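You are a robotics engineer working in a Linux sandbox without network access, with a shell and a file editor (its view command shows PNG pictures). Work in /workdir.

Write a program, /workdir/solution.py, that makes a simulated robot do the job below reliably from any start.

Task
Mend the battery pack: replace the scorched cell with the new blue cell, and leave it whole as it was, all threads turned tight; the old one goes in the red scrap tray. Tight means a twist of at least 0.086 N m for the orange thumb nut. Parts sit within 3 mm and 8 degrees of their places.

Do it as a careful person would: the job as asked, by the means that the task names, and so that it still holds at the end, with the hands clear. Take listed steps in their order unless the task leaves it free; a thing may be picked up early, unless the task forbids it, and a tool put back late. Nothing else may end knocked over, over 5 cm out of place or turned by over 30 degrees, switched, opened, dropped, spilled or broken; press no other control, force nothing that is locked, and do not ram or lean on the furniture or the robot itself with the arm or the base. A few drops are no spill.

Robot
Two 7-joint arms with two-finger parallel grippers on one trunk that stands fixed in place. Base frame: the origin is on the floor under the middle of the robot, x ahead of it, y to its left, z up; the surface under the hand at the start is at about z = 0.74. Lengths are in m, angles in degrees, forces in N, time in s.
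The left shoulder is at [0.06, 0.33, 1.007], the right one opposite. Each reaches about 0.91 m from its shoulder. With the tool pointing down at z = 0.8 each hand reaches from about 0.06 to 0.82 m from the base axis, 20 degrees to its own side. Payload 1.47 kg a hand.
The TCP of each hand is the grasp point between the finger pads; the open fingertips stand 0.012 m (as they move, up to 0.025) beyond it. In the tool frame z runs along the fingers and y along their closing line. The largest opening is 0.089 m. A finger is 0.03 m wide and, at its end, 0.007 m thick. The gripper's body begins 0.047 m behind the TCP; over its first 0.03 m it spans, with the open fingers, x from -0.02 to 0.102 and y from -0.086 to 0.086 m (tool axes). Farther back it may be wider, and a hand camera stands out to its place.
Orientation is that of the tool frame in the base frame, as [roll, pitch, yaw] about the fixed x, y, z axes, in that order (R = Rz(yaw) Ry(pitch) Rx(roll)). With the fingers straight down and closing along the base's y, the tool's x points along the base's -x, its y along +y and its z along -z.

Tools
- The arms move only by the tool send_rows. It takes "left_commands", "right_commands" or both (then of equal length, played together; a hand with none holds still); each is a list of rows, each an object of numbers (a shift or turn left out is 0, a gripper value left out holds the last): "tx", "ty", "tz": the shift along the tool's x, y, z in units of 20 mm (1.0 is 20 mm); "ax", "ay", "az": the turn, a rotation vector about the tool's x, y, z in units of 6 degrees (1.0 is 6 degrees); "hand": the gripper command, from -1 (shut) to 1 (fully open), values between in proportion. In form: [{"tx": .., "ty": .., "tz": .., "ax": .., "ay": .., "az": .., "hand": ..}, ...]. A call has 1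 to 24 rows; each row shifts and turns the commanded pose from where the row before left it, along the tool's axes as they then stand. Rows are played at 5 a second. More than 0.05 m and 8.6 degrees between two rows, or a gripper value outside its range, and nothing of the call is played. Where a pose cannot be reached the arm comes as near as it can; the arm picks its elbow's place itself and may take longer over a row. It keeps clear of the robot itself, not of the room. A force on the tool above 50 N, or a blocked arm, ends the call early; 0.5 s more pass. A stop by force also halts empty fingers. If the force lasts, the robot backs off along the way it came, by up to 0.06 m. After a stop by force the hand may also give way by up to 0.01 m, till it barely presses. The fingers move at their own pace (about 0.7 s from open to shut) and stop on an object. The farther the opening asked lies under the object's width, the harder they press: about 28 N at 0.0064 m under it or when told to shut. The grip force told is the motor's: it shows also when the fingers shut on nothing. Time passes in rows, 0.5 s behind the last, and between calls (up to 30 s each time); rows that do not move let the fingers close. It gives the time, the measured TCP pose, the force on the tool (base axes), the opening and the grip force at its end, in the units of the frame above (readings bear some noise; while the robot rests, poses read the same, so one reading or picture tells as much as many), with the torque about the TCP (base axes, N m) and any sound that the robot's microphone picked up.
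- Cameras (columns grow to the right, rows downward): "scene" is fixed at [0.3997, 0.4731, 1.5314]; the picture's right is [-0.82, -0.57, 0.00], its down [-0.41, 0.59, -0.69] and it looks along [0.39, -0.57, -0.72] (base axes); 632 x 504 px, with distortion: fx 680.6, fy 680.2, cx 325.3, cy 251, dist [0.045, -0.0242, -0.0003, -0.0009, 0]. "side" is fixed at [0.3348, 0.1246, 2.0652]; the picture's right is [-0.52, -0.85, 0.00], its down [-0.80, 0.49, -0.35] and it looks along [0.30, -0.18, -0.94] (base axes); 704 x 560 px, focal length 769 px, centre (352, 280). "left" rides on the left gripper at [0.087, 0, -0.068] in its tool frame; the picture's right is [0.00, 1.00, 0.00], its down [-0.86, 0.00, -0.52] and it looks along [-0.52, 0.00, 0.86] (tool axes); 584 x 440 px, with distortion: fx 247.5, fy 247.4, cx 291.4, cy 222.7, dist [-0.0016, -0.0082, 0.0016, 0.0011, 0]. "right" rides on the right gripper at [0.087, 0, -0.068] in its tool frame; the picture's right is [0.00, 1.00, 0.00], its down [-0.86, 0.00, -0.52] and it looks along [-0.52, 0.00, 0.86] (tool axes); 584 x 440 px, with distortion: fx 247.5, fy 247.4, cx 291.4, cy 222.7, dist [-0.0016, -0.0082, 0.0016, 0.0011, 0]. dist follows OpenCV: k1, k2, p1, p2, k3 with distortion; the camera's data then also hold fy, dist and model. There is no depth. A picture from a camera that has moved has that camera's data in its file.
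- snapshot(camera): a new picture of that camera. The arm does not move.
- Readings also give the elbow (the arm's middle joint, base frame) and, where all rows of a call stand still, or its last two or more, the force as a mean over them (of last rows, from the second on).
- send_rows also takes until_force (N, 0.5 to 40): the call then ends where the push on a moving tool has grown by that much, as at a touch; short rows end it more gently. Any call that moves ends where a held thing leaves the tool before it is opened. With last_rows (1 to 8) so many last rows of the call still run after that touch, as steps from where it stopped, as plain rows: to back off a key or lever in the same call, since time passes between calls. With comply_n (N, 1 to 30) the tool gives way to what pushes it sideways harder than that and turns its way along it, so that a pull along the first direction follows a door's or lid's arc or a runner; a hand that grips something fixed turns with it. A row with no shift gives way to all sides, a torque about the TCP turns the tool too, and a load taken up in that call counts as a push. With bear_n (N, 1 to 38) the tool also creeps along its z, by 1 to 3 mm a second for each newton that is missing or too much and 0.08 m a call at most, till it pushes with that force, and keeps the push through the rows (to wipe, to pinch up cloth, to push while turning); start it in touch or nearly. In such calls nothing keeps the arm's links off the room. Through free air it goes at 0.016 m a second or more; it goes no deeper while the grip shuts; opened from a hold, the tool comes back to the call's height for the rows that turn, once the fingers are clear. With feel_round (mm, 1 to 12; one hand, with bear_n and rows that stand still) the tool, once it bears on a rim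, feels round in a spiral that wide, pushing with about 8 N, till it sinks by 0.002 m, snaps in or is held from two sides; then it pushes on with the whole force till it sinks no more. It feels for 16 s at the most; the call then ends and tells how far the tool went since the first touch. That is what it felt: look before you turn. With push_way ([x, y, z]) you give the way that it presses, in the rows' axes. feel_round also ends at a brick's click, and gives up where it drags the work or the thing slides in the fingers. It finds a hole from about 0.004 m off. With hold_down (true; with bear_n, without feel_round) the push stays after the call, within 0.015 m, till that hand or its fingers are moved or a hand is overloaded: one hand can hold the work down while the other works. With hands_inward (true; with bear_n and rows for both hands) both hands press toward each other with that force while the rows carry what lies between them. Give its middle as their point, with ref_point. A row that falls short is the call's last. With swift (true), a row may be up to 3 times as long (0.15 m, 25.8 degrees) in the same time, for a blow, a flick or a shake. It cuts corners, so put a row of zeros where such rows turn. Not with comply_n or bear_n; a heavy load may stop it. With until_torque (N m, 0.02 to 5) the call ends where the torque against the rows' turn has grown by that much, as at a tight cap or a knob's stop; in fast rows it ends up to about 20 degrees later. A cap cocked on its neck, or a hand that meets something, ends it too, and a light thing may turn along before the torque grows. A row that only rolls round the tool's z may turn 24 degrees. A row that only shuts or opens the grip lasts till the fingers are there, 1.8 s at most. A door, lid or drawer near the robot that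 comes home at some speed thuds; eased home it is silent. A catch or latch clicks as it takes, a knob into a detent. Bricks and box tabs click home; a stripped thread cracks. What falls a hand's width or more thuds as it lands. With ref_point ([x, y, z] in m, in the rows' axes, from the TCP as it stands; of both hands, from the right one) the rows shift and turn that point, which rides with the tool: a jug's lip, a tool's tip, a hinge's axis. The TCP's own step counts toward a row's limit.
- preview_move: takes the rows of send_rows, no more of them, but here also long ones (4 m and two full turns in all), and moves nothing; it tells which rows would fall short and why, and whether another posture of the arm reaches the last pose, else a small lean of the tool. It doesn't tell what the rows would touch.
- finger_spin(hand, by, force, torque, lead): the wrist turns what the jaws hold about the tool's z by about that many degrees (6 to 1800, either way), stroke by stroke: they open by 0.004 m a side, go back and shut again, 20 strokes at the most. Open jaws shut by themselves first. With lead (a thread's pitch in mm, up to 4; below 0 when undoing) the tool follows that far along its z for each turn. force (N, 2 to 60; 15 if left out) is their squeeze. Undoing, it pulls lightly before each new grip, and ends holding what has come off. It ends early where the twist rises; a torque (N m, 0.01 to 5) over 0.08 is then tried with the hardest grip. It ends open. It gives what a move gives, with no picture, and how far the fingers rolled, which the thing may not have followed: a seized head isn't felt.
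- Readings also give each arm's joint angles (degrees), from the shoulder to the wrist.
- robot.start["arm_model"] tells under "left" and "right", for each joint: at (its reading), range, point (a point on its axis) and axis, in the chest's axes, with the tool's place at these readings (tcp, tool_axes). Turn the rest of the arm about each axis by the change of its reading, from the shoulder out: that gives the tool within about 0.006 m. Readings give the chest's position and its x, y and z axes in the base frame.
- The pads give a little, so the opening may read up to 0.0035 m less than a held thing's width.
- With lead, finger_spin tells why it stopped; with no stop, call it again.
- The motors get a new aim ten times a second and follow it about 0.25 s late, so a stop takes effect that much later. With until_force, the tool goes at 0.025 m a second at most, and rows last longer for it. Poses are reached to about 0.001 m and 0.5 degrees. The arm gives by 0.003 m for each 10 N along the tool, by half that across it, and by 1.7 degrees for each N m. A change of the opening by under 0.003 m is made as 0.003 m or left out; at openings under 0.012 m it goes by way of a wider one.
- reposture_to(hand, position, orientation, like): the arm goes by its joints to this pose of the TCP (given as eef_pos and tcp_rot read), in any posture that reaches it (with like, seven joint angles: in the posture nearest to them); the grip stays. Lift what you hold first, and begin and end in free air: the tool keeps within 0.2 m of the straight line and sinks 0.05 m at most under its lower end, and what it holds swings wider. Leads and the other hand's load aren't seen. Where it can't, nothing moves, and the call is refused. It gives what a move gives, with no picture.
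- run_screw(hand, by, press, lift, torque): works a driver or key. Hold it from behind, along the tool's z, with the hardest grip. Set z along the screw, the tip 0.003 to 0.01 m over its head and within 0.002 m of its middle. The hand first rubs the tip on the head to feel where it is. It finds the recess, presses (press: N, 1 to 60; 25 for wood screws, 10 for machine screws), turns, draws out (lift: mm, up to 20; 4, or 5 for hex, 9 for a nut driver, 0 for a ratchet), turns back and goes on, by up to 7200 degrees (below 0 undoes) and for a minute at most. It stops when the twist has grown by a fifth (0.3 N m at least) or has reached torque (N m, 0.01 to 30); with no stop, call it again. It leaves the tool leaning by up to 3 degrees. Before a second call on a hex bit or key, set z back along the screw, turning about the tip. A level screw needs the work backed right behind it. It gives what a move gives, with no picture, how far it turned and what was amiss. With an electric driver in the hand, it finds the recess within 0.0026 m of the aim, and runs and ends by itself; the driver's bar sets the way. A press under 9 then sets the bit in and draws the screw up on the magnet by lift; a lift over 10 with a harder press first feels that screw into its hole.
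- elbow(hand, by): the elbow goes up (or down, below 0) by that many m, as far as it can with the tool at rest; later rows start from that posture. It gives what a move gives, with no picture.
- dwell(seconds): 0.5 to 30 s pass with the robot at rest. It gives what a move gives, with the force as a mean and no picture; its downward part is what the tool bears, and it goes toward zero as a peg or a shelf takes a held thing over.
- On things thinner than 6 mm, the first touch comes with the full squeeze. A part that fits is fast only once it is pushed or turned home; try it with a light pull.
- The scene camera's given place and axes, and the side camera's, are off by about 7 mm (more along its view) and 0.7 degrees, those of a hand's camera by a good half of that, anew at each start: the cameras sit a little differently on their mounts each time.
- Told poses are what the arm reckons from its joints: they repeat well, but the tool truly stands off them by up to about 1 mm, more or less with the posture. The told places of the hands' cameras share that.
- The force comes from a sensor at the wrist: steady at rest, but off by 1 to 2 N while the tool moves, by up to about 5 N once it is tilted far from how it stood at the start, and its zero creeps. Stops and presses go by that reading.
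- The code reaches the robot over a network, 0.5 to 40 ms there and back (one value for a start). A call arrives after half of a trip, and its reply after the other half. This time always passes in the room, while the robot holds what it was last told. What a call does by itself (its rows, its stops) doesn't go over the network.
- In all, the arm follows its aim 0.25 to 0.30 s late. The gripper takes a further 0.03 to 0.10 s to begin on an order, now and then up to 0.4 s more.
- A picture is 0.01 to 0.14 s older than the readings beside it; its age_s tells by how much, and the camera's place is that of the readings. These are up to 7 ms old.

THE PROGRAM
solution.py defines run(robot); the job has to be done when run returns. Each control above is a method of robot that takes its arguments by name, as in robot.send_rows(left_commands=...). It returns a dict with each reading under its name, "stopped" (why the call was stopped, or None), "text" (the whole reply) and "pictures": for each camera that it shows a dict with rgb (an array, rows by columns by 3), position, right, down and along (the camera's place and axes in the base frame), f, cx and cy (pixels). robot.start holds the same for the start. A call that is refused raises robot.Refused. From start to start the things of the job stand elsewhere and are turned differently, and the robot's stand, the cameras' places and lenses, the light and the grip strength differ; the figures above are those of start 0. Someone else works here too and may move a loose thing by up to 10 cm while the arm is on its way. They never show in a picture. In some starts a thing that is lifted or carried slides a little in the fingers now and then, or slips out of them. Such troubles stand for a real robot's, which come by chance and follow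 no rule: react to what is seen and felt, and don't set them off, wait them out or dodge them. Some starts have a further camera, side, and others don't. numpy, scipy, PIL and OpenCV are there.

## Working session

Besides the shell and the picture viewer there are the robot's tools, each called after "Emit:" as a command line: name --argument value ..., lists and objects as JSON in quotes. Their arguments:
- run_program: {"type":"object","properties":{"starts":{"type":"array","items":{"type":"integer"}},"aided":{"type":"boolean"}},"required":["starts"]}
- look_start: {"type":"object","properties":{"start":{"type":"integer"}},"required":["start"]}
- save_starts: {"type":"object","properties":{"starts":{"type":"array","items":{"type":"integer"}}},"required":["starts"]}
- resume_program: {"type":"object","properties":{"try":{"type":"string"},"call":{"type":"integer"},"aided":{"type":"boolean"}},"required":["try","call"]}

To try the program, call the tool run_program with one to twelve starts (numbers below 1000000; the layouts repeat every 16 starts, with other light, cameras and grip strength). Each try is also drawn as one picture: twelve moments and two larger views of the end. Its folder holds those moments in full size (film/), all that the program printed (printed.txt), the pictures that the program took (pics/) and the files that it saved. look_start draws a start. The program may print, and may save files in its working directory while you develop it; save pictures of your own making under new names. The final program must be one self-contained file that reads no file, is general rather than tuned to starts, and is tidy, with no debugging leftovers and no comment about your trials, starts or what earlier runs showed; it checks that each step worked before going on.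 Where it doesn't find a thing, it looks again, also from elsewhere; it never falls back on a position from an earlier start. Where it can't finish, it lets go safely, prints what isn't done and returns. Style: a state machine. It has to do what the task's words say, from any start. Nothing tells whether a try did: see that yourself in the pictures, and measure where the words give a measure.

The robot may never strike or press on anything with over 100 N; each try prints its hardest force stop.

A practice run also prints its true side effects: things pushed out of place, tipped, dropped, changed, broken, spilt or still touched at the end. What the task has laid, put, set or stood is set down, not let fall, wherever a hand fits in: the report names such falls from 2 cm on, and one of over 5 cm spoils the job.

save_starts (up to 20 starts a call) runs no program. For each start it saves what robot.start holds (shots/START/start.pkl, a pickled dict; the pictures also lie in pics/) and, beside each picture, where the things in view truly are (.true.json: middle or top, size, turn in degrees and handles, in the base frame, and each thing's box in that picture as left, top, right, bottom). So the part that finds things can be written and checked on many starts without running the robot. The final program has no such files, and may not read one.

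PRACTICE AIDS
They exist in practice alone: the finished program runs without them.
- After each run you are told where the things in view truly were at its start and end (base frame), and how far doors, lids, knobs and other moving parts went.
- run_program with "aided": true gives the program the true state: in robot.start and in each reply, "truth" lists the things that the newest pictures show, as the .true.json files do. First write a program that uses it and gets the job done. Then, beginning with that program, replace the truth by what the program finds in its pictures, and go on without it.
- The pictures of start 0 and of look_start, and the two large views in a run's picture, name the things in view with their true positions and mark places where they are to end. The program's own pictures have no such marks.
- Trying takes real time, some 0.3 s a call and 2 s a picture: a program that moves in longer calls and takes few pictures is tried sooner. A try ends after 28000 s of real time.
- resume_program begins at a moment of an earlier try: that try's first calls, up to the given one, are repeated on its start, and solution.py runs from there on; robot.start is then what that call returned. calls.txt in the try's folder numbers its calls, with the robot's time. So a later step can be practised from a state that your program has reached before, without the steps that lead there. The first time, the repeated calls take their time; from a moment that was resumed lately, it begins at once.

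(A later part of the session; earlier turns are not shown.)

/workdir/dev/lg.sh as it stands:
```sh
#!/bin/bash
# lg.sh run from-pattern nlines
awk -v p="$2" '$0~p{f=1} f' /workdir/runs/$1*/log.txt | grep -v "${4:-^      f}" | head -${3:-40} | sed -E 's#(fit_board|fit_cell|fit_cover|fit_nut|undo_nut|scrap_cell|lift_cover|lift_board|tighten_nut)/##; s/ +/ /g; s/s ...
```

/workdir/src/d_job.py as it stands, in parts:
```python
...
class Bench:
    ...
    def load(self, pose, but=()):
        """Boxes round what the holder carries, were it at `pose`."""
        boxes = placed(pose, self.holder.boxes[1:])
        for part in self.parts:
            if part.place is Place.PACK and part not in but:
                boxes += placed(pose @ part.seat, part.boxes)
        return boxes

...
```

```bash
cd /workdir; grep -c leant runs/021*/log.txt; for s in 13 11; do grep -E "^#[0-9]+ t[0-9]+ r" runs/021_start$s/log.txt | grep -o "ey=.*" | sort | uniq -c | tail -3; done; W=200 dev/lg.sh 021_start13 "fit_cover" 135 | sed -E 's/q=.*//' | cut -c1-190
```

```text
runs/021_start11/log.txt:0
runs/021_start13/log.txt:0
      4 ey=-0.33
      7 ey=-0.34
      6 ey=-0.35
     11 ey=-0.31
      1 ey=-0.34
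     10 ey=-0.35
#346 t539 l install/take/reach_for/fingers n1 [0.543, 0.0604, 0.897] [179.9, -0.8, -116.1] F[-0.5, -0.5, -0.2] Mz-0.01 w0.0619 g0.1 
#347 t540 l install/take/reach_for/close_in/travel/rise_to/move n2 [0.5428, 0.0601, 0.8999] [179.9, -0.8, -116.1] err [-0.2 -0.3 -0.1] F[-0.2, -0.6, -0.1] Mz-0.01 w0.0619 g0.2 
#348 t543 l install/take/reach_for/close_in/travel/move n12 [0.3531, 0.2243, 0.8997] [179.9, -0.2, -85.0] err [ 0.29 -0.55 -0.3 ] F[-0.4, -0.5, -0.2] Mz-0.01 w0.0619 g0.0 
#349 SNAP 59 install/take/reach_for/close_in/look
 fit cover 1 sup 0.99 vis 0.93 [352.3 225.1 740. ] yaw -154.7 TRUE-ERR [ 0.28 0.08 -0.02] yaw 0.3 tilt 0
#350 t545 l install/take/reach_for/close_in/travel/move n10 [0.3526, 0.2252, 0.8995] [180.0, 0.2, -154.7] err [ 0.33 0.12 -0.5 ] F[-0.3, -0.3, -0.2] Mz-0.01 w0.0619 g0.1 
#351 t546 l install/take/reach_for/close_in/travel/move n3 [0.3525, 0.2253, 0.8604] [179.9, 0.1, -154.6] err [0.23 0.22 0.42] F[-0.3, -0.8, 0.0] Mz-0.01 w0.0619 g0.0 
#352 SNAP 60 install/take/reach_for/close_in/look
 fit cover 2 sup 0.95 vis 1.00 [352.7 224.9 740. ] yaw -154.7 TRUE-ERR [ 0.65 -0.1 -0.04] yaw 0.3 tilt 0
#353 t548 l install/take/reach_for/move n2 [0.3525, 0.2255, 0.8516] [179.9, 0.1, -154.6] err [-0.15 0.6 -0.36] F[-0.3, -0.6, 0.2] Mz0.0 w0.0619 g0.0 
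#354 t550 l install/take/reach_for/feel n11 [0.3524, 0.2252, 0.8142] [179.9, 0.1, -154.6] err [-0.25 0.3 0.24] F[-0.5, -0.4, 0.0] Mz-0.01 w0.0619 g0.1 {'until_force': 4.0} 
#355 t552 l install/take/grip/fingers n1 [0.3528, 0.2251, 0.8144] [180.0, -0.3, -154.6] F[0.3, 0.0, 1.4] Mz0.0 w0.0388 g27.7 
#356 t554 l install/take/feel n7 [0.3532, 0.2253, 0.8345] [-179.9, -0.8, -154.6] err [0.4 0.2 0.1] F[-0.4, -0.5, -0.9] Mz-0.01 w0.0388 g27.7 {'until_force': 6.0} 
#357 t555 l install/close_in/travel/rise_to/move n6 [0.3523, 0.2257, 0.949] [-179.9, -0.8, -154.6] err [-0.9 0.4 0.15] F[-0.5, -0.7, -0.9] Mz-0.01 w0.0388 g28.1 
#358 t557 l install/close_in/travel/move n6 [0.4157, 0.1217, 0.949] [-179.7, 0.0, -116.1] err [-1.66 -0.57 0.15] F[-0.3, -0.6, -0.8] Mz-0.01 w0.0388 g28.2 
#359 SNAP 61 install/close_in/look
 HELD cover true-believed (tool axes) [-0.44 0.05 0.56] tilt 0 yaw -0.1
 fit cell holder 1 sup 1.00 vis 0.62 [543.2 61.1 740. ] yaw -115.5 TRUE-ERR [0.22 0.1 0.51] yaw 0.5 tilt 0
 grasp cover change [-0.03 -0.09 0.49] [ 0.09 -0.11 0.08] now [-0.2 -0.09 74.93] TRUE-ERR [-0.15 -0.47 0.07] yaw -0.2 tilt 0
#360 t559 l install/close_in/travel/move n6 [0.5441, 0.0621, 0.9488] [179.9, 0.0, -115.5] err [ 0.72 0.71 -0.71] F[-0.4, -0.3, -0.6] Mz0.0 w0.0388 g28.0 
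#361 t560 l install/close_in/travel/move n2 [0.5434, 0.0611, 0.9322] [179.7, -0.7, -115.0] err [ 0.02 -0.29 0.26] F[-0.5, -0.8, -1.2] Mz-0.01 w0.0388 g27.8 
#362 SNAP 62 install/close_in/look
 HELD cover true-believed (tool axes) [-0.24 0.17 -0.73] tilt 0 yaw -0.1
 fit cell holder 2 sup 1.00 vis 0.62 [543. 61. 740.] yaw -115.5 TRUE-ERR [0.03 0.04 0.51] yaw 0.5 tilt 0
 grasp cover change [ 0.01 -0.1 0.03] [ 0.09 0.01 -0.01] now [-0.19 -0.19 74.96] TRUE-ERR [ 0.07 -0.32 -0.76] yaw -0.1 tilt 0
#363 t561 l install/move n2 [0.543, 0.0613, 0.932] [179.9, -0.2, -115.7] err [-0.22 -0.02 0.03] F[-0.4, -0.5, -1.1] Mz-0.01 w0.0388 g27.9 
#364 t566 l install/feel n21 [0.5429, 0.0608, 0.8538] [179.9, -0.2, -115.7] err [-0.32 -0.52 -1.17] F[-0.2, -0.5, -0.9] Mz-0.01 w0.0388 g28.0 {'until_force': 3.0} 
#365 t568 l install/lower/feel n10 [0.5434, 0.0608, 0.8303] [179.9, -0.3, -115.1] err [ 0.18 -0.52 2.33] F[-0.1, -0.5, 0.2] Mz-0.01 w0.0388 g28.1 {'until_force': 3.0} STOP10 the force on the
#366 t569 l let_go/fingers n1 [0.5434, 0.0608, 0.8303] [179.9, -0.3, -115.1] F[-0.3, -0.7, 0.1] Mz-0.01 w0.0619 g0.1 
#367 t571 l let_go/move n7 [0.5433, 0.0603, 0.8966] [179.9, -0.3, -115.1] err [-0.1 -0.5 0.3] F[-0.3, -0.4, -0.2] Mz-0.01 w0.0619 g0.1 
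#368 t572 l install/take/reach_for/fingers n1 [0.5434, 0.0603, 0.8966] [179.9, -0.3, -115.1] F[-0.3, -0.6, -0.2] Mz-0.01 w0.0339 g0.0 
#369 t573 l install/take/reach_for/close_in/travel/rise_to/move n2 [0.5436, 0.0606, 0.9001] [179.9, -0.3, -115.1] err [0.2 0.3 0.1] F[-0.3, -0.5, -0.1] Mz-0.02 w0.0339 g0.0 
#370 t576 l install/take/reach_for/close_in/travel/move n10 [0.3989, -0.0317, 0.9007] [-179.9, -0.2, -48.5] err [-0.58 0.26 0.7 ] F[-0.3, -0.5, -0.3] Mz-0.01 w0.0339 g0.1 
#371 SNAP 63 install/take/reach_for/close_in/look
 fit thumb nut 1 sup 0.89 vis 1.00 [399.6 -31. 740. ] yaw 134.3 TRUE-ERR [ 0.6 0.02 -0.01] yaw 0.0 tilt 0
#372 t579 l install/take/reach_for/close_in/travel/move n11 [0.3998, -0.0301, 0.9008] [179.8, -0.2, -121.0] err [0.2 0.88 0.8 ] F[-0.5, -0.4, 0.1] Mz-0.01 w0.0339 g0.0 
#373 t580 l install/take/reach_for/close_in/travel/move n6 [0.3993, -0.0309, 0.7996] [-180.0, 0.1, -120.4] err [-0.3 0.08 -0.39] F[-0.3, -0.8, 0.0] Mz-0.01 w0.0339 g0.1 
#374 SNAP 64 install/take/reach_for/close_in/look
 fit thumb nut 2 sup 0.86 vis 1.00 [399.9 -31.2 740. ] yaw 141.2 TRUE-ERR [ 0.9 -0.18 -0.03] yaw 0.0 tilt 0
#375 t581 l install/take/reach_for/move n2 [0.3998, -0.0316, 0.7918] [-179.9, 0.1, -113.8] err [-0.1 -0.42 -0.17] F[-0.6, -0.4, 0.0] Mz-0.01 w0.0339 g0.1 
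#376 t583 l install/take/reach_for/feel n7 [0.3996, -0.0317, 0.7699] [179.8, -0.3, -113.8] err [-0.3 -0.52 -0.07] F[-0.5, -0.6, -0.1] Mz-0.01 w0.0339 g0.0 {'until_force': 4.0} 
#377 t584 l install/take/grip/fingers n1 [0.3996, -0.0317, 0.7699] [179.8, -0.3, -113.8] F[-0.4, -0.4, 0.2] Mz-0.01 w0.0175 g28.1 
#378 t586 l install/take/feel n7 [0.4, -0.0319, 0.7893] [179.8, -0.3, -113.8] err [ 0.4 -0.2 -0.6] F[-0.5, -0.4, -0.1] Mz-0.02 w0.0175 g27.6 {'until_force': 6.0} 
#379 t588 l install/close_in/travel/rise_to/move n6 [0.3996, -0.0313, 0.9038] [179.8, -0.3, -113.8] err [-0.4 0.6 -0.2] F[-0.5, -0.7, -0.4] Mz-0.01 w0.0175 g28.0 
#380 t590 l install/close_in/travel/move n7 [0.4761, 0.0929, 0.9201] [-179.8, 0.1, -115.4] err [ 0.73 -0.48 0.1 ] F[-0.7, -0.6, -0.3] Mz-0.01 w0.0175 g27.9 
#381 SNAP 65 install/close_in/look
 HELD thumb nut true-believed (tool axes) [ 0.69 0.16 -0.82] tilt 1 yaw 0.0
 fit cell holder 1 sup 1.00 vis 0.56 [543.2 61.1 740. ] yaw -115.9 TRUE-ERR [0.22 0.14 0.49] yaw 0.1 tilt 0
 grasp thumb nut change [-0. -0.03 0.24] [-0.01 0. -0. ] now [-0.76 -0.03 30.16] TRUE-ERR [ 0.48 0.54 -1.06] yaw 0.0 tilt 1
#382 t592 l install/close_in/travel/move n6 [0.5127, -0.0002, 0.904] [179.9, -0.3, -150.2] err [-0.8 -0.69 -0.24] F[-0.5, -0.5, -0.2] Mz-0.01 w0.0175 g28.1 
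#383 t593 l install/close_in/travel/move n2 [0.5133, 0.0006, 0.8868] [179.5, -0.3, -150.1] err [-0.2 0.11 -0.35] F[-0.4, -0.6, 0.2] Mz-0.02 w0.0175 g28.0 
#384 SNAP 66 install/close_in/look
 HELD thumb nut true-believed (tool axes) [ 0.66 0.32 -0.36] tilt 0 yaw 0.0
 fit cell holder 2 sup 1.00 vis 0.60 [543.4 60.9 740. ] yaw -115.9 TRUE-ERR [ 0.41 -0.1 0.49] yaw 0.1 tilt 0
 grasp thumb nut change [-0. -0.12 -0.03] [ 0.01 0. -0. ] now [-0.76 -0.15 30.13] TRUE-ERR [ 0.79 -0.05 -0.33] yaw 0.0 tilt 0
#385 t594 l install/move n2 [0.5131, 0.0009, 0.8873] [179.9, -0.3, -150.1] err [-0.53 0.54 0.18] F[-0.3, -0.5, -0.2] Mz0.0 w0.0175 g28.1 
#386 t596 l install/lower/feel n8 [0.5135, 0.0001, 0.8704] [179.9, -0.4, -150.1] err [-0.13 -0.26 2.28] F[-0.7, -0.3, 0.7] Mz0.0 w0.0175 g28.2 {'until_force': 3.0} STOP8 the force on the too
#387 t597 l regrip/fingers n1 [0.5135, 0.0001, 0.8704] [179.9, -0.4, -150.1] F[-0.4, -0.5, 0.1] Mz-0.01 w0.0343 g0.1 
#388 t600 l regrip/roll n11 [0.5135, 0.0011, 0.8703] [-179.5, 0.3, 90.3] F[-0.2, -0.1, -0.3] Mz0.0 w0.0343 g0.1 
#389 t601 l regrip/move n2 [0.5146, -0.0004, 0.871] [179.6, -0.1, 89.7] err [ 0.43 -1.02 0.01] F[-0.4, -0.3, 0.0] Mz0.0 w0.0343 g0.0 
#390 t602 l regrip/grip/fingers n1 [0.5141, -0.0007, 0.871] [179.6, -0.1, 89.6] F[-1.0, -0.7, 0.4] Mz-0.02 w0.0171 g7.2 
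#391 t604 l roll n11 [0.514, -0.0002, 0.8705] [-179.6, 0.2, -63.1] F[-0.5, -0.2, -0.1] Mz-0.01 w0.0171 g7.6 {'until_torque': 0.05} STOP9 the torque grew by the amount asked; the 
#392 t605 l fingers n1 [0.514, -0.0003, 0.8707] [-179.6, 0.2, -63.1] F[0.0, -0.3, -0.1] Mz-0.02 w0.0339 g0.0 
#393 t606 l move n4 [0.5137, -0.0005, 0.901] [-179.6, 0.2, -63.1] err [-0.3 -0.2 0.3] F[-0.5, -0.3, -0.2] Mz-0.01 w0.0339 g0.0 
#394 t607 l install/take/reach_for/fingers n1 [0.5138, -0.0005, 0.9007] [-179.6, 0.2, -63.1] F[-0.2, -0.3, -0.1] Mz0.0 w0.0339 g0.1 
#395 t609 l install/take/reach_for/close_in/travel/move n9 [0.4001, 0.1591, 0.8993] [-179.9, 0.0, -43.3] err [-0.61 0.03 -0.7 ] F[-0.3, -0.9, -0.1] Mz0.0 w0.0339 g0.1 
#396 SNAP 67 install/take/reach_for/close_in/look
 fit thumb nut 1 sup 0.86 vis 1.00 [400.2 159.2 740. ] yaw -157.6 TRUE-ERR [ 0.17 0.23 -0. ] yaw 0.0 tilt 0
#397 t612 l install/take/reach_for/close_in/travel/move n10 [0.4006, 0.1594, 0.8994] [-179.9, 0.0, -112.7] err [ 0.43 0.17 -0.6 ] F[-0.2, -0.5, -0.2] Mz-0.01 w0.0339 g0.0 
#398 t614 l install/take/reach_for/close_in/travel/move n5 [0.4001, 0.1593, 0.8002] [-179.9, 0.0, -112.6] err [-0.07 0.07 0.2 ] F[-0.6, -0.5, -0.1] Mz-0.01 w0.0339 g0.0 
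#399 SNAP 68 install/take/reach_for/close_in/look
 fit thumb nut 2 sup 0.92 vis 1.00 [400.5 159.2 740. ] yaw -169.9 TRUE-ERR [ 0.52 0.17 -0.02] yaw 0.0 tilt 0
#400 t615 l install/take/reach_for/move n3 [0.4002, 0.1592, 0.792] [179.9, -0.2, -124.8] err [-0.32 0.03 0.02] F[-0.4, -0.5, 0.2] Mz0.0 w0.0339 g0.0 
#401 t617 l install/take/reach_for/feel n7 [0.4003, 0.1588, 0.7704] [179.9, -0.2, -124.8] err [-0.22 -0.37 0.42] F[-0.2, -0.6, 0.0] Mz-0.01 w0.0339 g0.1 {'until_force': 4.0} 
#402 t618 l install/take/grip/fingers n1 [0.4003, 0.1588, 0.7705] [-179.8, 0.3, -124.8] F[-0.2, -0.4, 0.0] Mz-0.01 w0.0175 g27.8 
#403 t620 l install/take/feel n7 [0.4003, 0.1591, 0.7898] [-179.9, 0.3, -124.8] err [ 0. 0.3 -0.7] F[-0.6, -0.6, 0.0] Mz-0.01 w0.0175 g28.1 {'until_force': 6.0} 
#404 t621 l install/close_in/travel/rise_to/move n6 [0.3997, 0.1585, 0.9049] [-179.9, 0.3, -124.8] err [-0.6 -0.6 0.3] F[-0.1, -0.6, -0.2] Mz-0.01 w0.0175 g28.1 
#405 t623 l install/close_in/travel/move n6 [0.4748, 0.0937, 0.9196] [-179.7, 0.2, -116.2] err [-1.14 0.07 -0.4 ] F[-0.3, -0.4, -0.1] Mz-0.01 w0.0175 g28.1 
#406 SNAP 69 install/close_in/look
 HELD thumb nut true-believed (tool axes) [0.03 0.1 0.08] tilt 0 yaw 0.0
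 fit cell holder 1 sup 1.00 vis 0.56 [543.1 60.8 740. ] yaw -115.6 TRUE-ERR [0.1 0.85 0.49] yaw 0.4 tilt 0
 grasp thumb nut change [-0. -0.14 0.12] [-0.01 0. -0. ] now [-0.27 -0.14 30.64] TRUE-ERR [ 0.23 -0.07 -0.04] yaw 0.0 tilt 0
#407 t625 l install/close_in/travel/move n6 [0.5721, 0.122, 0.9049] [-180.0, 0.3, -149.7] err [0.54 0.74 0.18] F[-0.3, -0.7, 0.0] Mz-0.01 w0.0175 g27.6 
#408 t626 l install/close_in/travel/move n2 [0.5716, 0.1211, 0.8881] [-179.5, 0.4, -150.1] err [ 0.04 -0.16 0.46] F[-0.5, -0.7, -0.2] Mz-0.01 w0.0175 g27.6 
#409 SNAP 70 install/close_in/look
 HELD thumb nut true-believed (tool axes) [ 0.16 0.07 -0.54] tilt 0 yaw 0.0
 fit cell holder 2 sup 1.00 vis 0.56 [543.2 60.6 740. ] yaw -115.6 TRUE-ERR [0.21 0.59 0.49] yaw 0.4 tilt 0
 grasp thumb nut change [-0. 0.06 0.08] [-0.03 -0. -0. ] now [-0.27 -0.08 30.73] TRUE-ERR [ 0.15 0.07 -0.62] yaw 0.0 tilt 0
#410 t627 l install/move n2 [0.5717, 0.1211, 0.8881] [-180.0, 0.3, -150.1] err [0.01 0.12 0.39] F[-0.3, -0.5, 0.0] Mz-0.01 w0.0175 g27.9 
#411 t629 l install/lower/feel n8 [0.5717, 0.1208, 0.871] [179.9, 0.3, -150.1] err [ 0.01 -0.18 2.29] F[-0.2, -0.6, 0.6] Mz0.01 w0.0175 g28.2 {'until_force': 3.0} STOP8 the force on the tool
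#412 t630 l regrip/fingers n1 [0.5717, 0.1208, 0.8711] [179.9, 0.3, -150.1] F[-0.4, -0.5, 0.0] Mz-0.01 w0.0343 g0.1 
#413 t633 l regrip/roll n11 [0.5719, 0.1204, 0.871] [179.8, -0.2, 90.3] F[0.0, -0.5, 0.1] Mz-0.01 w0.0343 g0.0 
#414 t634 l regrip/move n2 [0.5723, 0.1215, 0.8709] [179.8, -0.2, 90.0] err [ 0.14 0.49 -0.09] F[-0.3, -0.6, -0.2] Mz-0.01 w0.0343 g0.0 
#415 t635 l regrip/grip/fingers n1 [0.5721, 0.1215, 0.8708] [179.8, -0.2, 89.5] F[-1.1, -0.7, -0.1] Mz-0.01 w0.0175 g7.0 
#416 t639 l roll n11 [0.5717, 0.1208, 0.8703] [-179.9, 0.0, -144.3] F[0.0, -1.2, -0.3] Mz-0.02 w0.0175 g7.1 {'until_torque': 0.05} STOP11 the torque grew by the amount asked; th 
#417 t640 l fingers n1 [0.5717, 0.1208, 0.8703] [-179.9, 0.0, -144.2] F[-0.4, -0.6, -0.5] Mz-0.01 w0.0339 g0.1 
#418 t641 l move n4 [0.5715, 0.1206, 0.9006] [-179.9, 0.1, -144.2] err [-0.2 -0.2 0.3] F[-0.6, -0.7, -0.3] Mz-0.01 w0.0339 g0.1 
#419 t642 l reach_for/fingers n1 [0.5713, 0.1206, 0.9002] [-179.9, 0.0, -144.2] F[-0.4, -0.5, 0.0] Mz-0.02 w0.0339 g0.0 
#420 t644 l reach_for/close_in/travel/move n6 [0.4752, 0.0924, 0.9206] [-179.8, -0.3, -115.6] err [-0.38 -0.6 0.6 ] F[-0.3, -0.5, 0.0] Mz-0.02 w0.0339 g0.0 
#421 SNAP 71 reach_for/close_in/look
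 fit cell holder 1 sup 1.00 vis 0.56 [543.2 60.3 740. ] yaw -115.7 TRUE-ERR [ 0.17 -0.71 0.5 ] yaw 0.3 tilt 0
#422 t645 l reach_for/close_in/travel/move n4 [0.5724, 0.1216, 0.8999] [179.7, 0.4, -115.6] err [ 0.22 0.91 -0.1 ] F[-0.3, -0.4, -0.1] Mz-0.02 w0.0339 g0.1 
#423 t646 l reach_for/close_in/travel/move n2 [0.5726, 0.1208, 0.8959] [-179.8, 0.1, -115.6] err [ 0.42 0.11 -0.11] F[-0.4, -0.5, 0.0] Mz-0.01 w0.0339 g0.0 
#424 SNAP 72 reach_for/close_in/look
 fit cell holder 2 sup 1.00 vis 0.56 [543.3 60.3 740. ] yaw -115.6 TRUE-ERR [ 0.32 -0.74 0.51] yaw 0.4 tilt 0
#425 t647 l reach_for/move n2 [0.5721, 0.1203, 0.8875] [179.9, -0.3, -115.6] err [-0.19 -0.36 -0.51] F[-0.8, -0.5, 0.2] Mz-0.01 w0.0339 g0.1 
#426 t649 l reach_for/feel n7 [0.5717, 0.1206, 0.8655] [-179.8, 0.1, -115.6] err [-0.59 -0.06 -0.51] F[-0.2, -0.4, -0.2] Mz-0.01 w0.0339 g0.1 {'until_force': 4.0} 
#427 t650 l regrip/fingers n1 [0.5718, 0.1206, 0.8658] [-179.8, 0.1, -115.6] F[-0.2, -0.7, -0.1] Mz-0.01 w0.0339 g0.0 
#428 t652 l regrip/roll n9 [0.5722, 0.1204, 0.866] [179.8, 0.0, 90.2] F[-0.3, -0.9, 0.2] Mz-0.01 w0.0339 g0.0 
#429 t653 l regrip/move n2 [0.5722, 0.1202, 0.8661] [179.8, 0.0, 89.9] err [-0.1 -0.46 0.09] F[-0.4, -0.6, -0.3] Mz0.0 w0.0339 g0.0 
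#430 t654 l regrip/grip/fingers n1 [0.5719, 0.1209, 0.8661] [-179.9, -0.4, 89.9] F[-0.4, 0.2, 0.0] Mz-0.01 w0.0171 g27.8 
#431 t660 l roll n24 [0.572, 0.1209, 0.8659] [-179.9, -0.1, 17.8] F[-0.4, -0.6, -0.4] Mz0.0 w0.0171 g28.1 {'until_torque': 0.16} 
#432 t660 l regrip/fingers n1 [0.5721, 0.1209, 0.8662] [-179.9, -0.1, 17.8] F[-0.8, -0.7, -0.3] Mz-0.01 w0.0339 g0.0 
#433 t662 l regrip/roll n4 [0.5719, 0.1206, 0.8661] [-179.7, -0.3, 90.2] F[-0.7, -0.4, -0.3] Mz-0.02 w0.0339 g0.0 
#434 t663 l regrip/move n2 [0.5722, 0.1207, 0.8664] [-180.0, 0.1, 89.6] err [-0.1 0.04 0.39] F[-0.4, -0.5, -0.2] Mz-0.01 w0.0339 g0.0 
#435 t664 l regrip/grip/fingers n1 [0.572, 0.1208, 0.8664] [-180.0, 0.1, 89.6] F[-1.7, -0.2, 0.0] Mz-0.01 w0.0171 g27.7 
#436 t669 l roll n24 [0.572, 0.1208, 0.8662] [180.0, 0.2, 17.7] F[-2.1, 1.1, 0.4] Mz0.01 w0.0171 g28.2 {'until_torque': 0.16} 
#437 t670 l regrip/fingers n1 [0.5728, 0.1212, 0.866] [179.5, 0.1, 17.7] F[-0.4, -0.5, -0.1] Mz-0.01 w0.0339 g0.0 
#438 t672 l regrip/roll n4 [0.5721, 0.121, 0.8662] [179.7, 0.3, 90.0] F[-1.0, -0.2, -0.1] Mz-0.01 w0.0339 g0.0 
#439 t673 l regrip/move n2 [0.5732, 0.1205, 0.8656] [180.0, -0.1, 90.0] err [ 0.9 -0.16 -0.41] F[-0.5, -0.2, -0.2] Mz-0.01 w0.0339 g0.1 
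#440 t674 l regrip/grip/fingers n1 [0.5726, 0.1204, 0.8658] [180.0, -0.1, 89.9] F[-2.0, -0.1, 0.1] Mz-0.02 w0.0171 g27.8 
#441 t679 l roll n24 [0.5723, 0.1208, 0.8656] [179.9, 0.1, 17.8] F[-2.2, -0.2, -0.2] Mz-0.01 w0.0171 g28.1 {'until_torque': 0.16} 
#442 t680 l regrip/fingers n1 [0.5728, 0.1206, 0.8659] [-179.7, 0.2, 17.8] F[-0.5, -0.6, -0.1] Mz-0.01 w0.0339 g0.0 
#443 t681 l regrip/roll n4 [0.5729, 0.1203, 0.8659] [-179.9, 0.1, 90.3] F[-0.1, 0.1, 0.4] Mz-0.01 w0.0339 g0.0 
#444 t682 l regrip/move n2 [0.5722, 0.1212, 0.8657] [-179.9, 0.0, 90.0] err [-0.1 0.54 -0.31] F[-0.1, -0.5, -0.1] Mz-0.01 w0.0339 g0.0 
#445 t683 l regrip/grip/fingers n1 [0.5725, 0.1212, 0.8657] [-179.9, 0.0, 90.0] F[0.7, -0.3, 0.0] Mz-0.01 w0.0171 g27.6 
#446 t689 l roll n24 [0.5724, 0.1213, 0.8655] [180.0, -0.2, 17.9] F[-0.1, -0.9, -0.2] Mz0.0 w0.0171 g27.6 {'until_torque': 0.16} 
#447 t690 l regrip/fingers n1 [0.5724, 0.1213, 0.8655] [180.0, -0.2, 17.9] F[-0.7, -0.6, 0.0] Mz-0.01 w0.0339 g0.0 
#448 t691 l regrip/roll n4 [0.5726, 0.1214, 0.8669] [-180.0, 0.0, 90.1] F[-0.8, -0.5, -0.1] Mz-0.01 w0.0339 g0.2 
#449 t692 l regrip/move n2 [0.5718, 0.1199, 0.8648] [-179.9, -0.1, 89.9] err [-0.5 -0.76 -1.21] F[-0.5, -0.5, 0.0] Mz-0.01 w0.0339 g0.0 
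#450 t693 l regrip/grip/fingers n1 [0.5723, 0.1201, 0.8648] [-179.9, -0.1, 89.9] F[1.1, -0.4, 0.1] Mz-0.01 w0.0171 g27.5 
#451 t698 l roll n24 [0.5716, 0.1206, 0.865] [-179.6, 0.0, 17.8] F[-2.3, 1.8, 0.2] Mz0.01 w0.0171 g28.1 {'until_torque': 0.16} 
#452 t700 l regrip/fingers n1 [0.5717, 0.1203, 0.8652] [-179.6, 0.0, 17.8] F[-0.5, -0.7, -0.1] Mz-0.01 w0.0339 g0.0 
#453 t701 l regrip/roll n4 [0.5713, 0.1201, 0.8653] [-179.9, -0.1, 90.0] F[-0.3, -0.4, 0.0] Mz-0.01 w0.0339 g0.1 
#454 t702 l regrip/move n2 [0.5731, 0.1213, 0.8662] [-179.9, -0.1, 90.0] err [0.8 0.64 0.19] F[-0.5, -0.5, -0.1] Mz-0.01 w0.0339 g0.1 
```

```bash
cd /workdir; grep -E "until_torque|SETBACK" runs/021_start11/log.txt | sed -E 's/ +/ /g; s/stopped in row ([0-9]+) \([a-z ]*\): /STOP\1 /; s/q=.*//' | awk '{printf "%s %s %s ", $1,$2,$4; for(i=6;i<=NF;i++) printf "%s ", $i; print ""}' | cut -c1-200 | grep -E "STOP|SETB"; python - <<'E'
import pickle,glob
f=sorted(glob.glob('/workdir/runs/021_start11/snap*'))[-1]
D=pickle.load(open(f,'rb'))
print([t for t in D['truth'] if 'nut' in t['name']][0])
E
python - <<'E'
import re
for s in (13,11):
    last=None
    for l in open(f'/workdir/runs/021_start{s}/log.txt'):
        m=re.match(r'#(\d+) t(\d+) . (\w+)',l)
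        if m and m.group(3)!=last: last=m.group(3); print(f'{last}#{m.group(1)}t{m.group(2)}',end=' ')
    print()
E
```

```text
#385 t591 fit_nut/roll [0.6533, -0.0345, 0.8691] [180.0, -0.1, 114.3] F[-0.1, 0.8, 0.8] Mz0.01 w0.0172 g10.7 {'until_torque': 0.05} STOP4 the torque grew by the amount asked; th 
#452 t708 fit_nut/roll [0.6319, 0.0981, 0.8658] [179.8, 0.1, -149.9] F[0.4, 0.9, -0.1] Mz-0.02 w0.0176 g10.5 {'until_torque': 0.05} STOP11 the torque grew by the amount asked; th 
#469 t731 tighten_nut/roll [0.6311, 0.0979, 0.8654] [179.9, 0.0, 58.9] F[0.1, -0.3, 0.3] Mz-0.07 w0.0172 g27.8 {'until_torque': 0.16} STOP11 the torque grew by the amount asked; th 
#474 t735 tighten_nut/roll [0.6313, 0.098, 0.8654] [179.9, 0.0, 88.6] F[0.6, -0.1, 0.2] Mz-0.06 w0.0176 g27.8 {'until_torque': 0.16} STOP2 the torque grew by the amount asked; the 
!!!! SETBACK thumb doesn't come tight 
!!!! SETBACK thumb doesn't come tight 
!!!! SETBACK thumb doesn't come tight 
#619 t985 tighten_nut/roll [0.6545, -0.0386, 0.8655] [180.0, 0.2, 90.3] F[1.2, 0.8, 0.8] Mz-0.07 w0.0176 g27.4 {'until_torque': 0.16} STOP22 the torque grew by the amount asked; t 
#624 t990 tighten_nut/roll [0.6535, -0.0377, 0.8665] [-179.7, 0.0, 149.3] F[1.2, 1.4, 0.9] Mz-0.02 w0.0172 g28.5 {'until_torque': 0.16} STOP2 the torque grew by the amount asked; th 
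{'name': 'orange thumb nut', 'centre': [0.633, 0.094, 0.846], 'size': [0.018, 0.018, 0.02], 'yaw': 91.0, 'tilt': 0, 'foot_top_z': [0.836, 0.856]}
survey#1t2 calibrate#11t16 undo_nut#41t60 lift_cover#194t313 lift_board#219t350 inspect_cells#241t376 scrap_cell#245t381 fit_cell#272t423 fit_board#325t510 fit_cover#346t539 fit_nut#368t572 tighten_nut#419t642 give_up#704t1151 
survey#1t2 calibrate#12t16 undo_nut#42t61 lift_cover#195t308 lift_board#219t342 inspect_cells#241t369 scrap_cell#245t374 fit_cell#278t423 fit_board#305t467 fit_cover#325t495 fit_nut#347t530 tighten_nut#455t711 check#627t994 
```

```bash
cd /workdir; sed -n 466,470p runs/021_start11/calls.txt | cut -c1-150; cat > solution.py <<'E'
import numpy as np
def run(robot):
    def truth():
        r=robot.snapshot(camera='scene'); t=r.get('truth',[])
        if not any('nut' in x['name'] for x in t): t=robot.snapshot(camera='left').get('truth',[])
        return [(x['name'][-6:],x['yaw'],x['centre'][2]) for x in t if 'nut' in x['name'] or 'holder' in x['name']]
    print(robot.start['left_tcp_rot'],robot.start['left_moment'],truth())
    for i in range(26):
        r=robot.send_rows(left_commands=[{'az':2.5/6},{'az':0},{'az':0}])
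        snd=[l for l in r['text'].split('\n') if 'sound' in l or 'crack' in l]
        print(i,r['left_tcp_rot'][2],r['left_moment'][2],snd or '',truth() if i%3==2 else '')
E
```

```text
466 724.1 s send_rows
467 725.0 s send_rows
468 726.2 s send_rows
469 730.7 s send_rows
470 731.6 s send_rows
```

Emit:
resume_program --try "021_start11" --call 468 --aided true

```text
start 11: the program ran to its end; ended at 756 s after 35 calls; force stops 0; side effects: bp nut0 is still touched; picture: runs/022_start11/film.png
truly, at the start (base frame, m): cell holder middle [0.642, 0.032, 0.795], turned -82.0 degrees; blue cell middle [0.678, 0.343, 0.776], turned -102.0 degrees; pack cover middle [0.642, 0.032, 0.796], turned -82.0 degrees; orange thumb nut middle [0.632, 0.098, 0.846], turned -82.0 degrees; orange thumb nut middle [0.652, -0.035, 0.846], turned -82.0 degrees; red scrap tray top [0.736, -0.142, 0.744], turned -97.0 degrees; red scrap tray middle [0.736, -0.142, 0.752], turned -97.0 degrees
truly, at the end (base frame, m): cell holder middle [0.642, 0.032, 0.795], turned -81.0 degrees; blue cell middle [0.646, 0.009, 0.788], turned -65.0 degrees; pack cover middle [0.643, 0.032, 0.796], turned -81.0 degrees; orange thumb nut middle [0.631, 0.098, 0.846], turned 79.0 degrees; orange thumb nut middle [0.653, -0.034, 0.849], turned 16.0 degrees; scorched cell middle [0.715, -0.17, 0.776], turned -31.0 degrees; red scrap tray top [0.736, -0.142, 0.744], turned -97.0 degrees; pack parts tray middle [0.708, 0.31, 0.748], turned -91.0 degrees; red scrap tray middle [0.736, -0.142, 0.752], turned -97.0 degrees; battery pack leaflet middle [0.964, 0.038, 0.873], turned -96.0 degrees
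[179.8, 0.0, 89.7] [-0.01, 0.18, 0.01] [('holder', -81.0, 0.796), ('mb nut', 122.0, 0.846), ('mb nut', 16.0, 0.849)]
0 87.5 0.02  
1 84.8 0.03  
2 82.2 0.02  [('holder', -81.0, 0.795), ('mb nut', 115.0, 0.846), ('mb nut', 16.0, 0.849)]
3 80.0 0.03  
4 77.3 0.04  
5 74.9 0.04  [('holder', -81.0, 0.795), ('mb nut', 107.0, 0.846), ('mb nut', 16.0, 0.849)]
6 72.2 0.02  
7 70.0 0.04  
8 67.3 0.03  [('holder', -81.0, 0.795), ('mb nut', 100.0, 0.846), ('mb nut', 16.0, 0.849)]
9 65.0 0.06  
10 62.4 0.06  
11 60.0 0.06  [('holder', -81.0, 0.795), ('mb nut', 93.0, 0.846), ('mb nut', 16.0, 0.849)]
12 57.4 0.07  
13 55.0 0.08  
14 52.2 0.08  [('holder', -81.0, 0.795), ('mb nut', 87.0, 0.846), ('mb nut', 16.0, 0.849)]
15 49.9 0.08  
16 47.5 0.1  
17 44.8 0.1  [('holder', -81.0, 0.796), ('mb nut', 83.0, 0.846), ('mb nut', 16.0, 0.849)]
18 42.5 0.11  
19 39.8 0.09  
20 37.3 0.1  [('holder', -81.0, 0.796), ('mb nut', 80.0, 0.846), ('mb nut', 16.0, 0.849)]
21 35.0 0.1  
22 32.3 0.05  
23 29.8 0.11  [('holder', -81.0, 0.795), ('mb nut', 79.0, 0.846), ('mb nut', 16.0, 0.849)]
24 27.4 0.05  
25 24.9 0.09
```

```bash
cd /workdir; cat > solution.py <<'E'
import numpy as np
def run(robot):
    def truth():
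        t=robot.snapshot(camera='left').get('truth',[])
        return [(x['yaw'],x['centre']) for x in t if ('nut' in x['name'] and x['centre'][1]>0.05) or 'holder' in x['name']]
    def S(rows,**k):
        r=robot.send_rows(left_commands=rows,**k); return r
    def P(tag,r): print(tag,r['left_tcp_rot'][2],r['left_eef_pos'][2],r['left_moment'][2],r['left_contact_force'],r['left_gripper_width'],r['left_grip_force'],[l for l in r['text'].split('\n') if 'sound' in l] or '',truth())
    def back(a,dz=0):
        S([{'hand':-0.25}]); S([{'az':-a/36,'tz':dz/0.02/6}]*6+[{'az':0}]); S([{'hand':-1}])
    Z=[{'az':0}]*2
    P('slow60',S([{'az':0.5}]*20+Z))
    P('slow60',S([{'az':0.5}]*20+Z))
    P('fast60',S([{'az':3.33}]*3+Z))
    back(180); P('mid90',S([{'az':1.5}]*10+Z))
    P('fast90',S([{'az':3.75}]*4+Z))
    back(180,0.003); P('low mid90',S([{'az':1.5}]*10+Z))
    P('slow60',S([{'az':0.5}]*20+Z))
    back(120,-0.003)
    r=robot.finger_spin(hand='left',by=90,force=60,torque=0.15); P('spin',r); print([l for l in r['text'].split('\n') if not l.startswith(('left','right','chest'))])
E
```

```text
(no output)
```

Emit:
resume_program --try "021_start11" --call 468 --aided true

```text
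start 11: the program crashed; ended at 739 s after 8 calls; force stops 0; side effects: none; picture: runs/023_start11/film.png
truly, at the start (base frame, m): cell holder middle [0.642, 0.032, 0.795], turned -82.0 degrees; blue cell middle [0.678, 0.343, 0.776], turned -102.0 degrees; pack cover middle [0.642, 0.032, 0.796], turned -82.0 degrees; orange thumb nut middle [0.632, 0.098, 0.846], turned -82.0 degrees; orange thumb nut middle [0.652, -0.035, 0.846], turned -82.0 degrees; red scrap tray top [0.736, -0.142, 0.744], turned -97.0 degrees; red scrap tray middle [0.736, -0.142, 0.752], turned -97.0 degrees
truly, at the end (base frame, m): cell holder middle [0.642, 0.032, 0.795], turned -81.0 degrees; pack cover middle [0.643, 0.032, 0.796], turned -80.0 degrees; orange thumb nut middle [0.631, 0.098, 0.846], turned 75.0 degrees; orange thumb nut middle [0.653, -0.034, 0.849], turned 16.0 degrees; scorched cell middle [0.715, -0.17, 0.776], turned -31.0 degrees; red scrap tray top [0.736, -0.142, 0.744], turned -97.0 degrees; pack parts tray middle [0.708, 0.31, 0.748], turned -91.0 degrees; red scrap tray middle [0.736, -0.142, 0.752], turned -97.0 degrees; battery pack leaflet middle [0.964, 0.038, 0.873], turned -96.0 degrees
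slow60 30.0 0.8651 0.06 [-0.1, 0.3, 0.4] 0.0172 27.7  [(-81.0, [0.642, 0.032, 0.795]), (80.0, [0.631, 0.098, 0.846])]
slow60 -29.9 0.8652 0.12 [1.1, 0.2, -0.1] 0.0176 27.3  [(-81.0, [0.642, 0.032, 0.795]), (78.0, [0.631, 0.098, 0.846])]
fast60 -90.1 0.8652 0.12 [0.7, 2.1, 0.1] 0.0172 27.4  [(-80.0, [0.642, 0.032, 0.796]), (75.0, [0.631, 0.098, 0.846])]
Traceback (most recent call last):
  File "solution.py", line 15, in run
    back(180); P('mid90',S([{'az':1.5}]*10+Z))
    ~~~~^^^^^
  File "solution.py", line 10, in back
    S([{'hand':-0.25}]); S([{'az':-a/36,'tz':dz/0.02/6}]*6+[{'az':0}]); S([{'hand':-1}])
                         ~^^^^^^^^^^^^^^^^^^^^^^^^^^^^^^^^^^^^^^^^^^^^
  File "solution.py", line 7, in S
    r=robot.send_rows(left_commands=rows,**k); return r
Refused: row 1 steps farther than a row can; nothing moved
```

```bash
cd /workdir; sed -i "s#\[{'az':-a/36,'tz':dz/0.02/6}\]\*6#[{'az':-a/60,'tz':dz/0.02/10}]*10#" solution.py; grep -h "grip_force\| g2[0-9]\| g3[0-9]" runs/0*/log.txt | head -0; for d in runs/01[46]_* runs/020_*; do echo -n "$(basename $d):$(grep -o ' g[23][0-9]\.[0-9]' $d/log.txt | sort | sed -n '20p') "; done
```

```text
014_start0: 014_start10: 014_start12: 014_start4: 014_start5: 014_start8: 016_start2: g27.5 016_start3: g27.7 016_start6: g27.6 016_start7: g27.4 020_start11: g27.3 020_start13: g27.9 020_start3: g27.4 020_start6: g27.3 020_start7: g27.7 020_start9: g27.3 grep: runs/014_start0/log.txt: No such file or directory
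grep: runs/014_start10/log.txt: No such file or directory
grep: runs/014_start12/log.txt: No such file or directory
grep: runs/014_start4/log.txt: No such file or directory
grep: runs/014_start5/log.txt: No such file or directory
grep: runs/014_start8/log.txt: No such file or directory
```

Emit:
resume_program --try "021_start11" --call 468 --aided true

```text
start 11: the program ran to its end; ended at 776 s after 25 calls; force stops 0; side effects: none; picture: runs/024_start11/film.png
truly, at the start (base frame, m): cell holder middle [0.642, 0.032, 0.795], turned -82.0 degrees; blue cell middle [0.678, 0.343, 0.776], turned -102.0 degrees; pack cover middle [0.642, 0.032, 0.796], turned -82.0 degrees; orange thumb nut middle [0.632, 0.098, 0.846], turned -82.0 degrees; orange thumb nut middle [0.652, -0.035, 0.846], turned -82.0 degrees; red scrap tray top [0.736, -0.142, 0.744], turned -97.0 degrees; red scrap tray middle [0.736, -0.142, 0.752], turned -97.0 degrees
truly, at the end (base frame, m): cell holder middle [0.642, 0.032, 0.795], turned -80.0 degrees; pack cover middle [0.643, 0.032, 0.796], turned -80.0 degrees; orange thumb nut middle [0.631, 0.098, 0.846], turned 70.0 degrees; orange thumb nut middle [0.654, -0.034, 0.849], turned 16.0 degrees; scorched cell middle [0.715, -0.17, 0.776], turned -31.0 degrees; red scrap tray top [0.736, -0.142, 0.744], turned -97.0 degrees; pack parts tray middle [0.708, 0.31, 0.748], turned -91.0 degrees; red scrap tray middle [0.736, -0.142, 0.752], turned -97.0 degrees; battery pack leaflet middle [0.964, 0.038, 0.873], turned -96.0 degrees
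slow60 30.0 0.8651 0.06 [-0.1, 0.3, 0.4] 0.0172 27.7  [(-81.0, [0.642, 0.032, 0.795]), (80.0, [0.631, 0.098, 0.846])]
slow60 -29.9 0.865 0.06 [0.4, -0.1, 0.2] 0.0176 28.3  [(-81.0, [0.642, 0.032, 0.795]), (78.0, [0.631, 0.098, 0.846])]
fast60 -90.1 0.8652 0.06 [1.5, 1.3, 0.1] 0.0172 27.4  [(-81.0, [0.642, 0.032, 0.796]), (75.0, [0.631, 0.098, 0.846])]
mid90 -0.1 0.8654 0.01 [0.8, -0.4, 0.1] 0.0172 28.0  [(-81.0, [0.642, 0.032, 0.795]), (74.0, [0.631, 0.098, 0.846])]
fast90 -90.0 0.8654 0.04 [2.4, 0.8, 0.2] 0.0176 27.8  [(-81.0, [0.642, 0.031, 0.796]), (73.0, [0.632, 0.098, 0.846])]
low mid90 0.0 0.8625 0.07 [-0.7, 0.5, 0.6] 0.0172 28.0  [(-81.0, [0.642, 0.032, 0.795]), (72.0, [0.632, 0.098, 0.846])]
slow60 -60.1 0.8624 0.17 [1.6, 3.2, 0.3] 0.0172 27.6  [(-81.0, [0.642, 0.032, 0.796]), (70.0, [0.632, 0.098, 0.846])]
spin 59.1 0.8654 0.01 [0.5, -0.3, 0.4] 0.0265 0.1  [(-80.0, [0.642, 0.032, 0.795]), (70.0, [0.631, 0.098, 0.846])]
['time: 776.1', 'fingers rolled: 0.0', 'strokes: 2', 'stopped: the twist at the wrist rose to the torque asked for']
```

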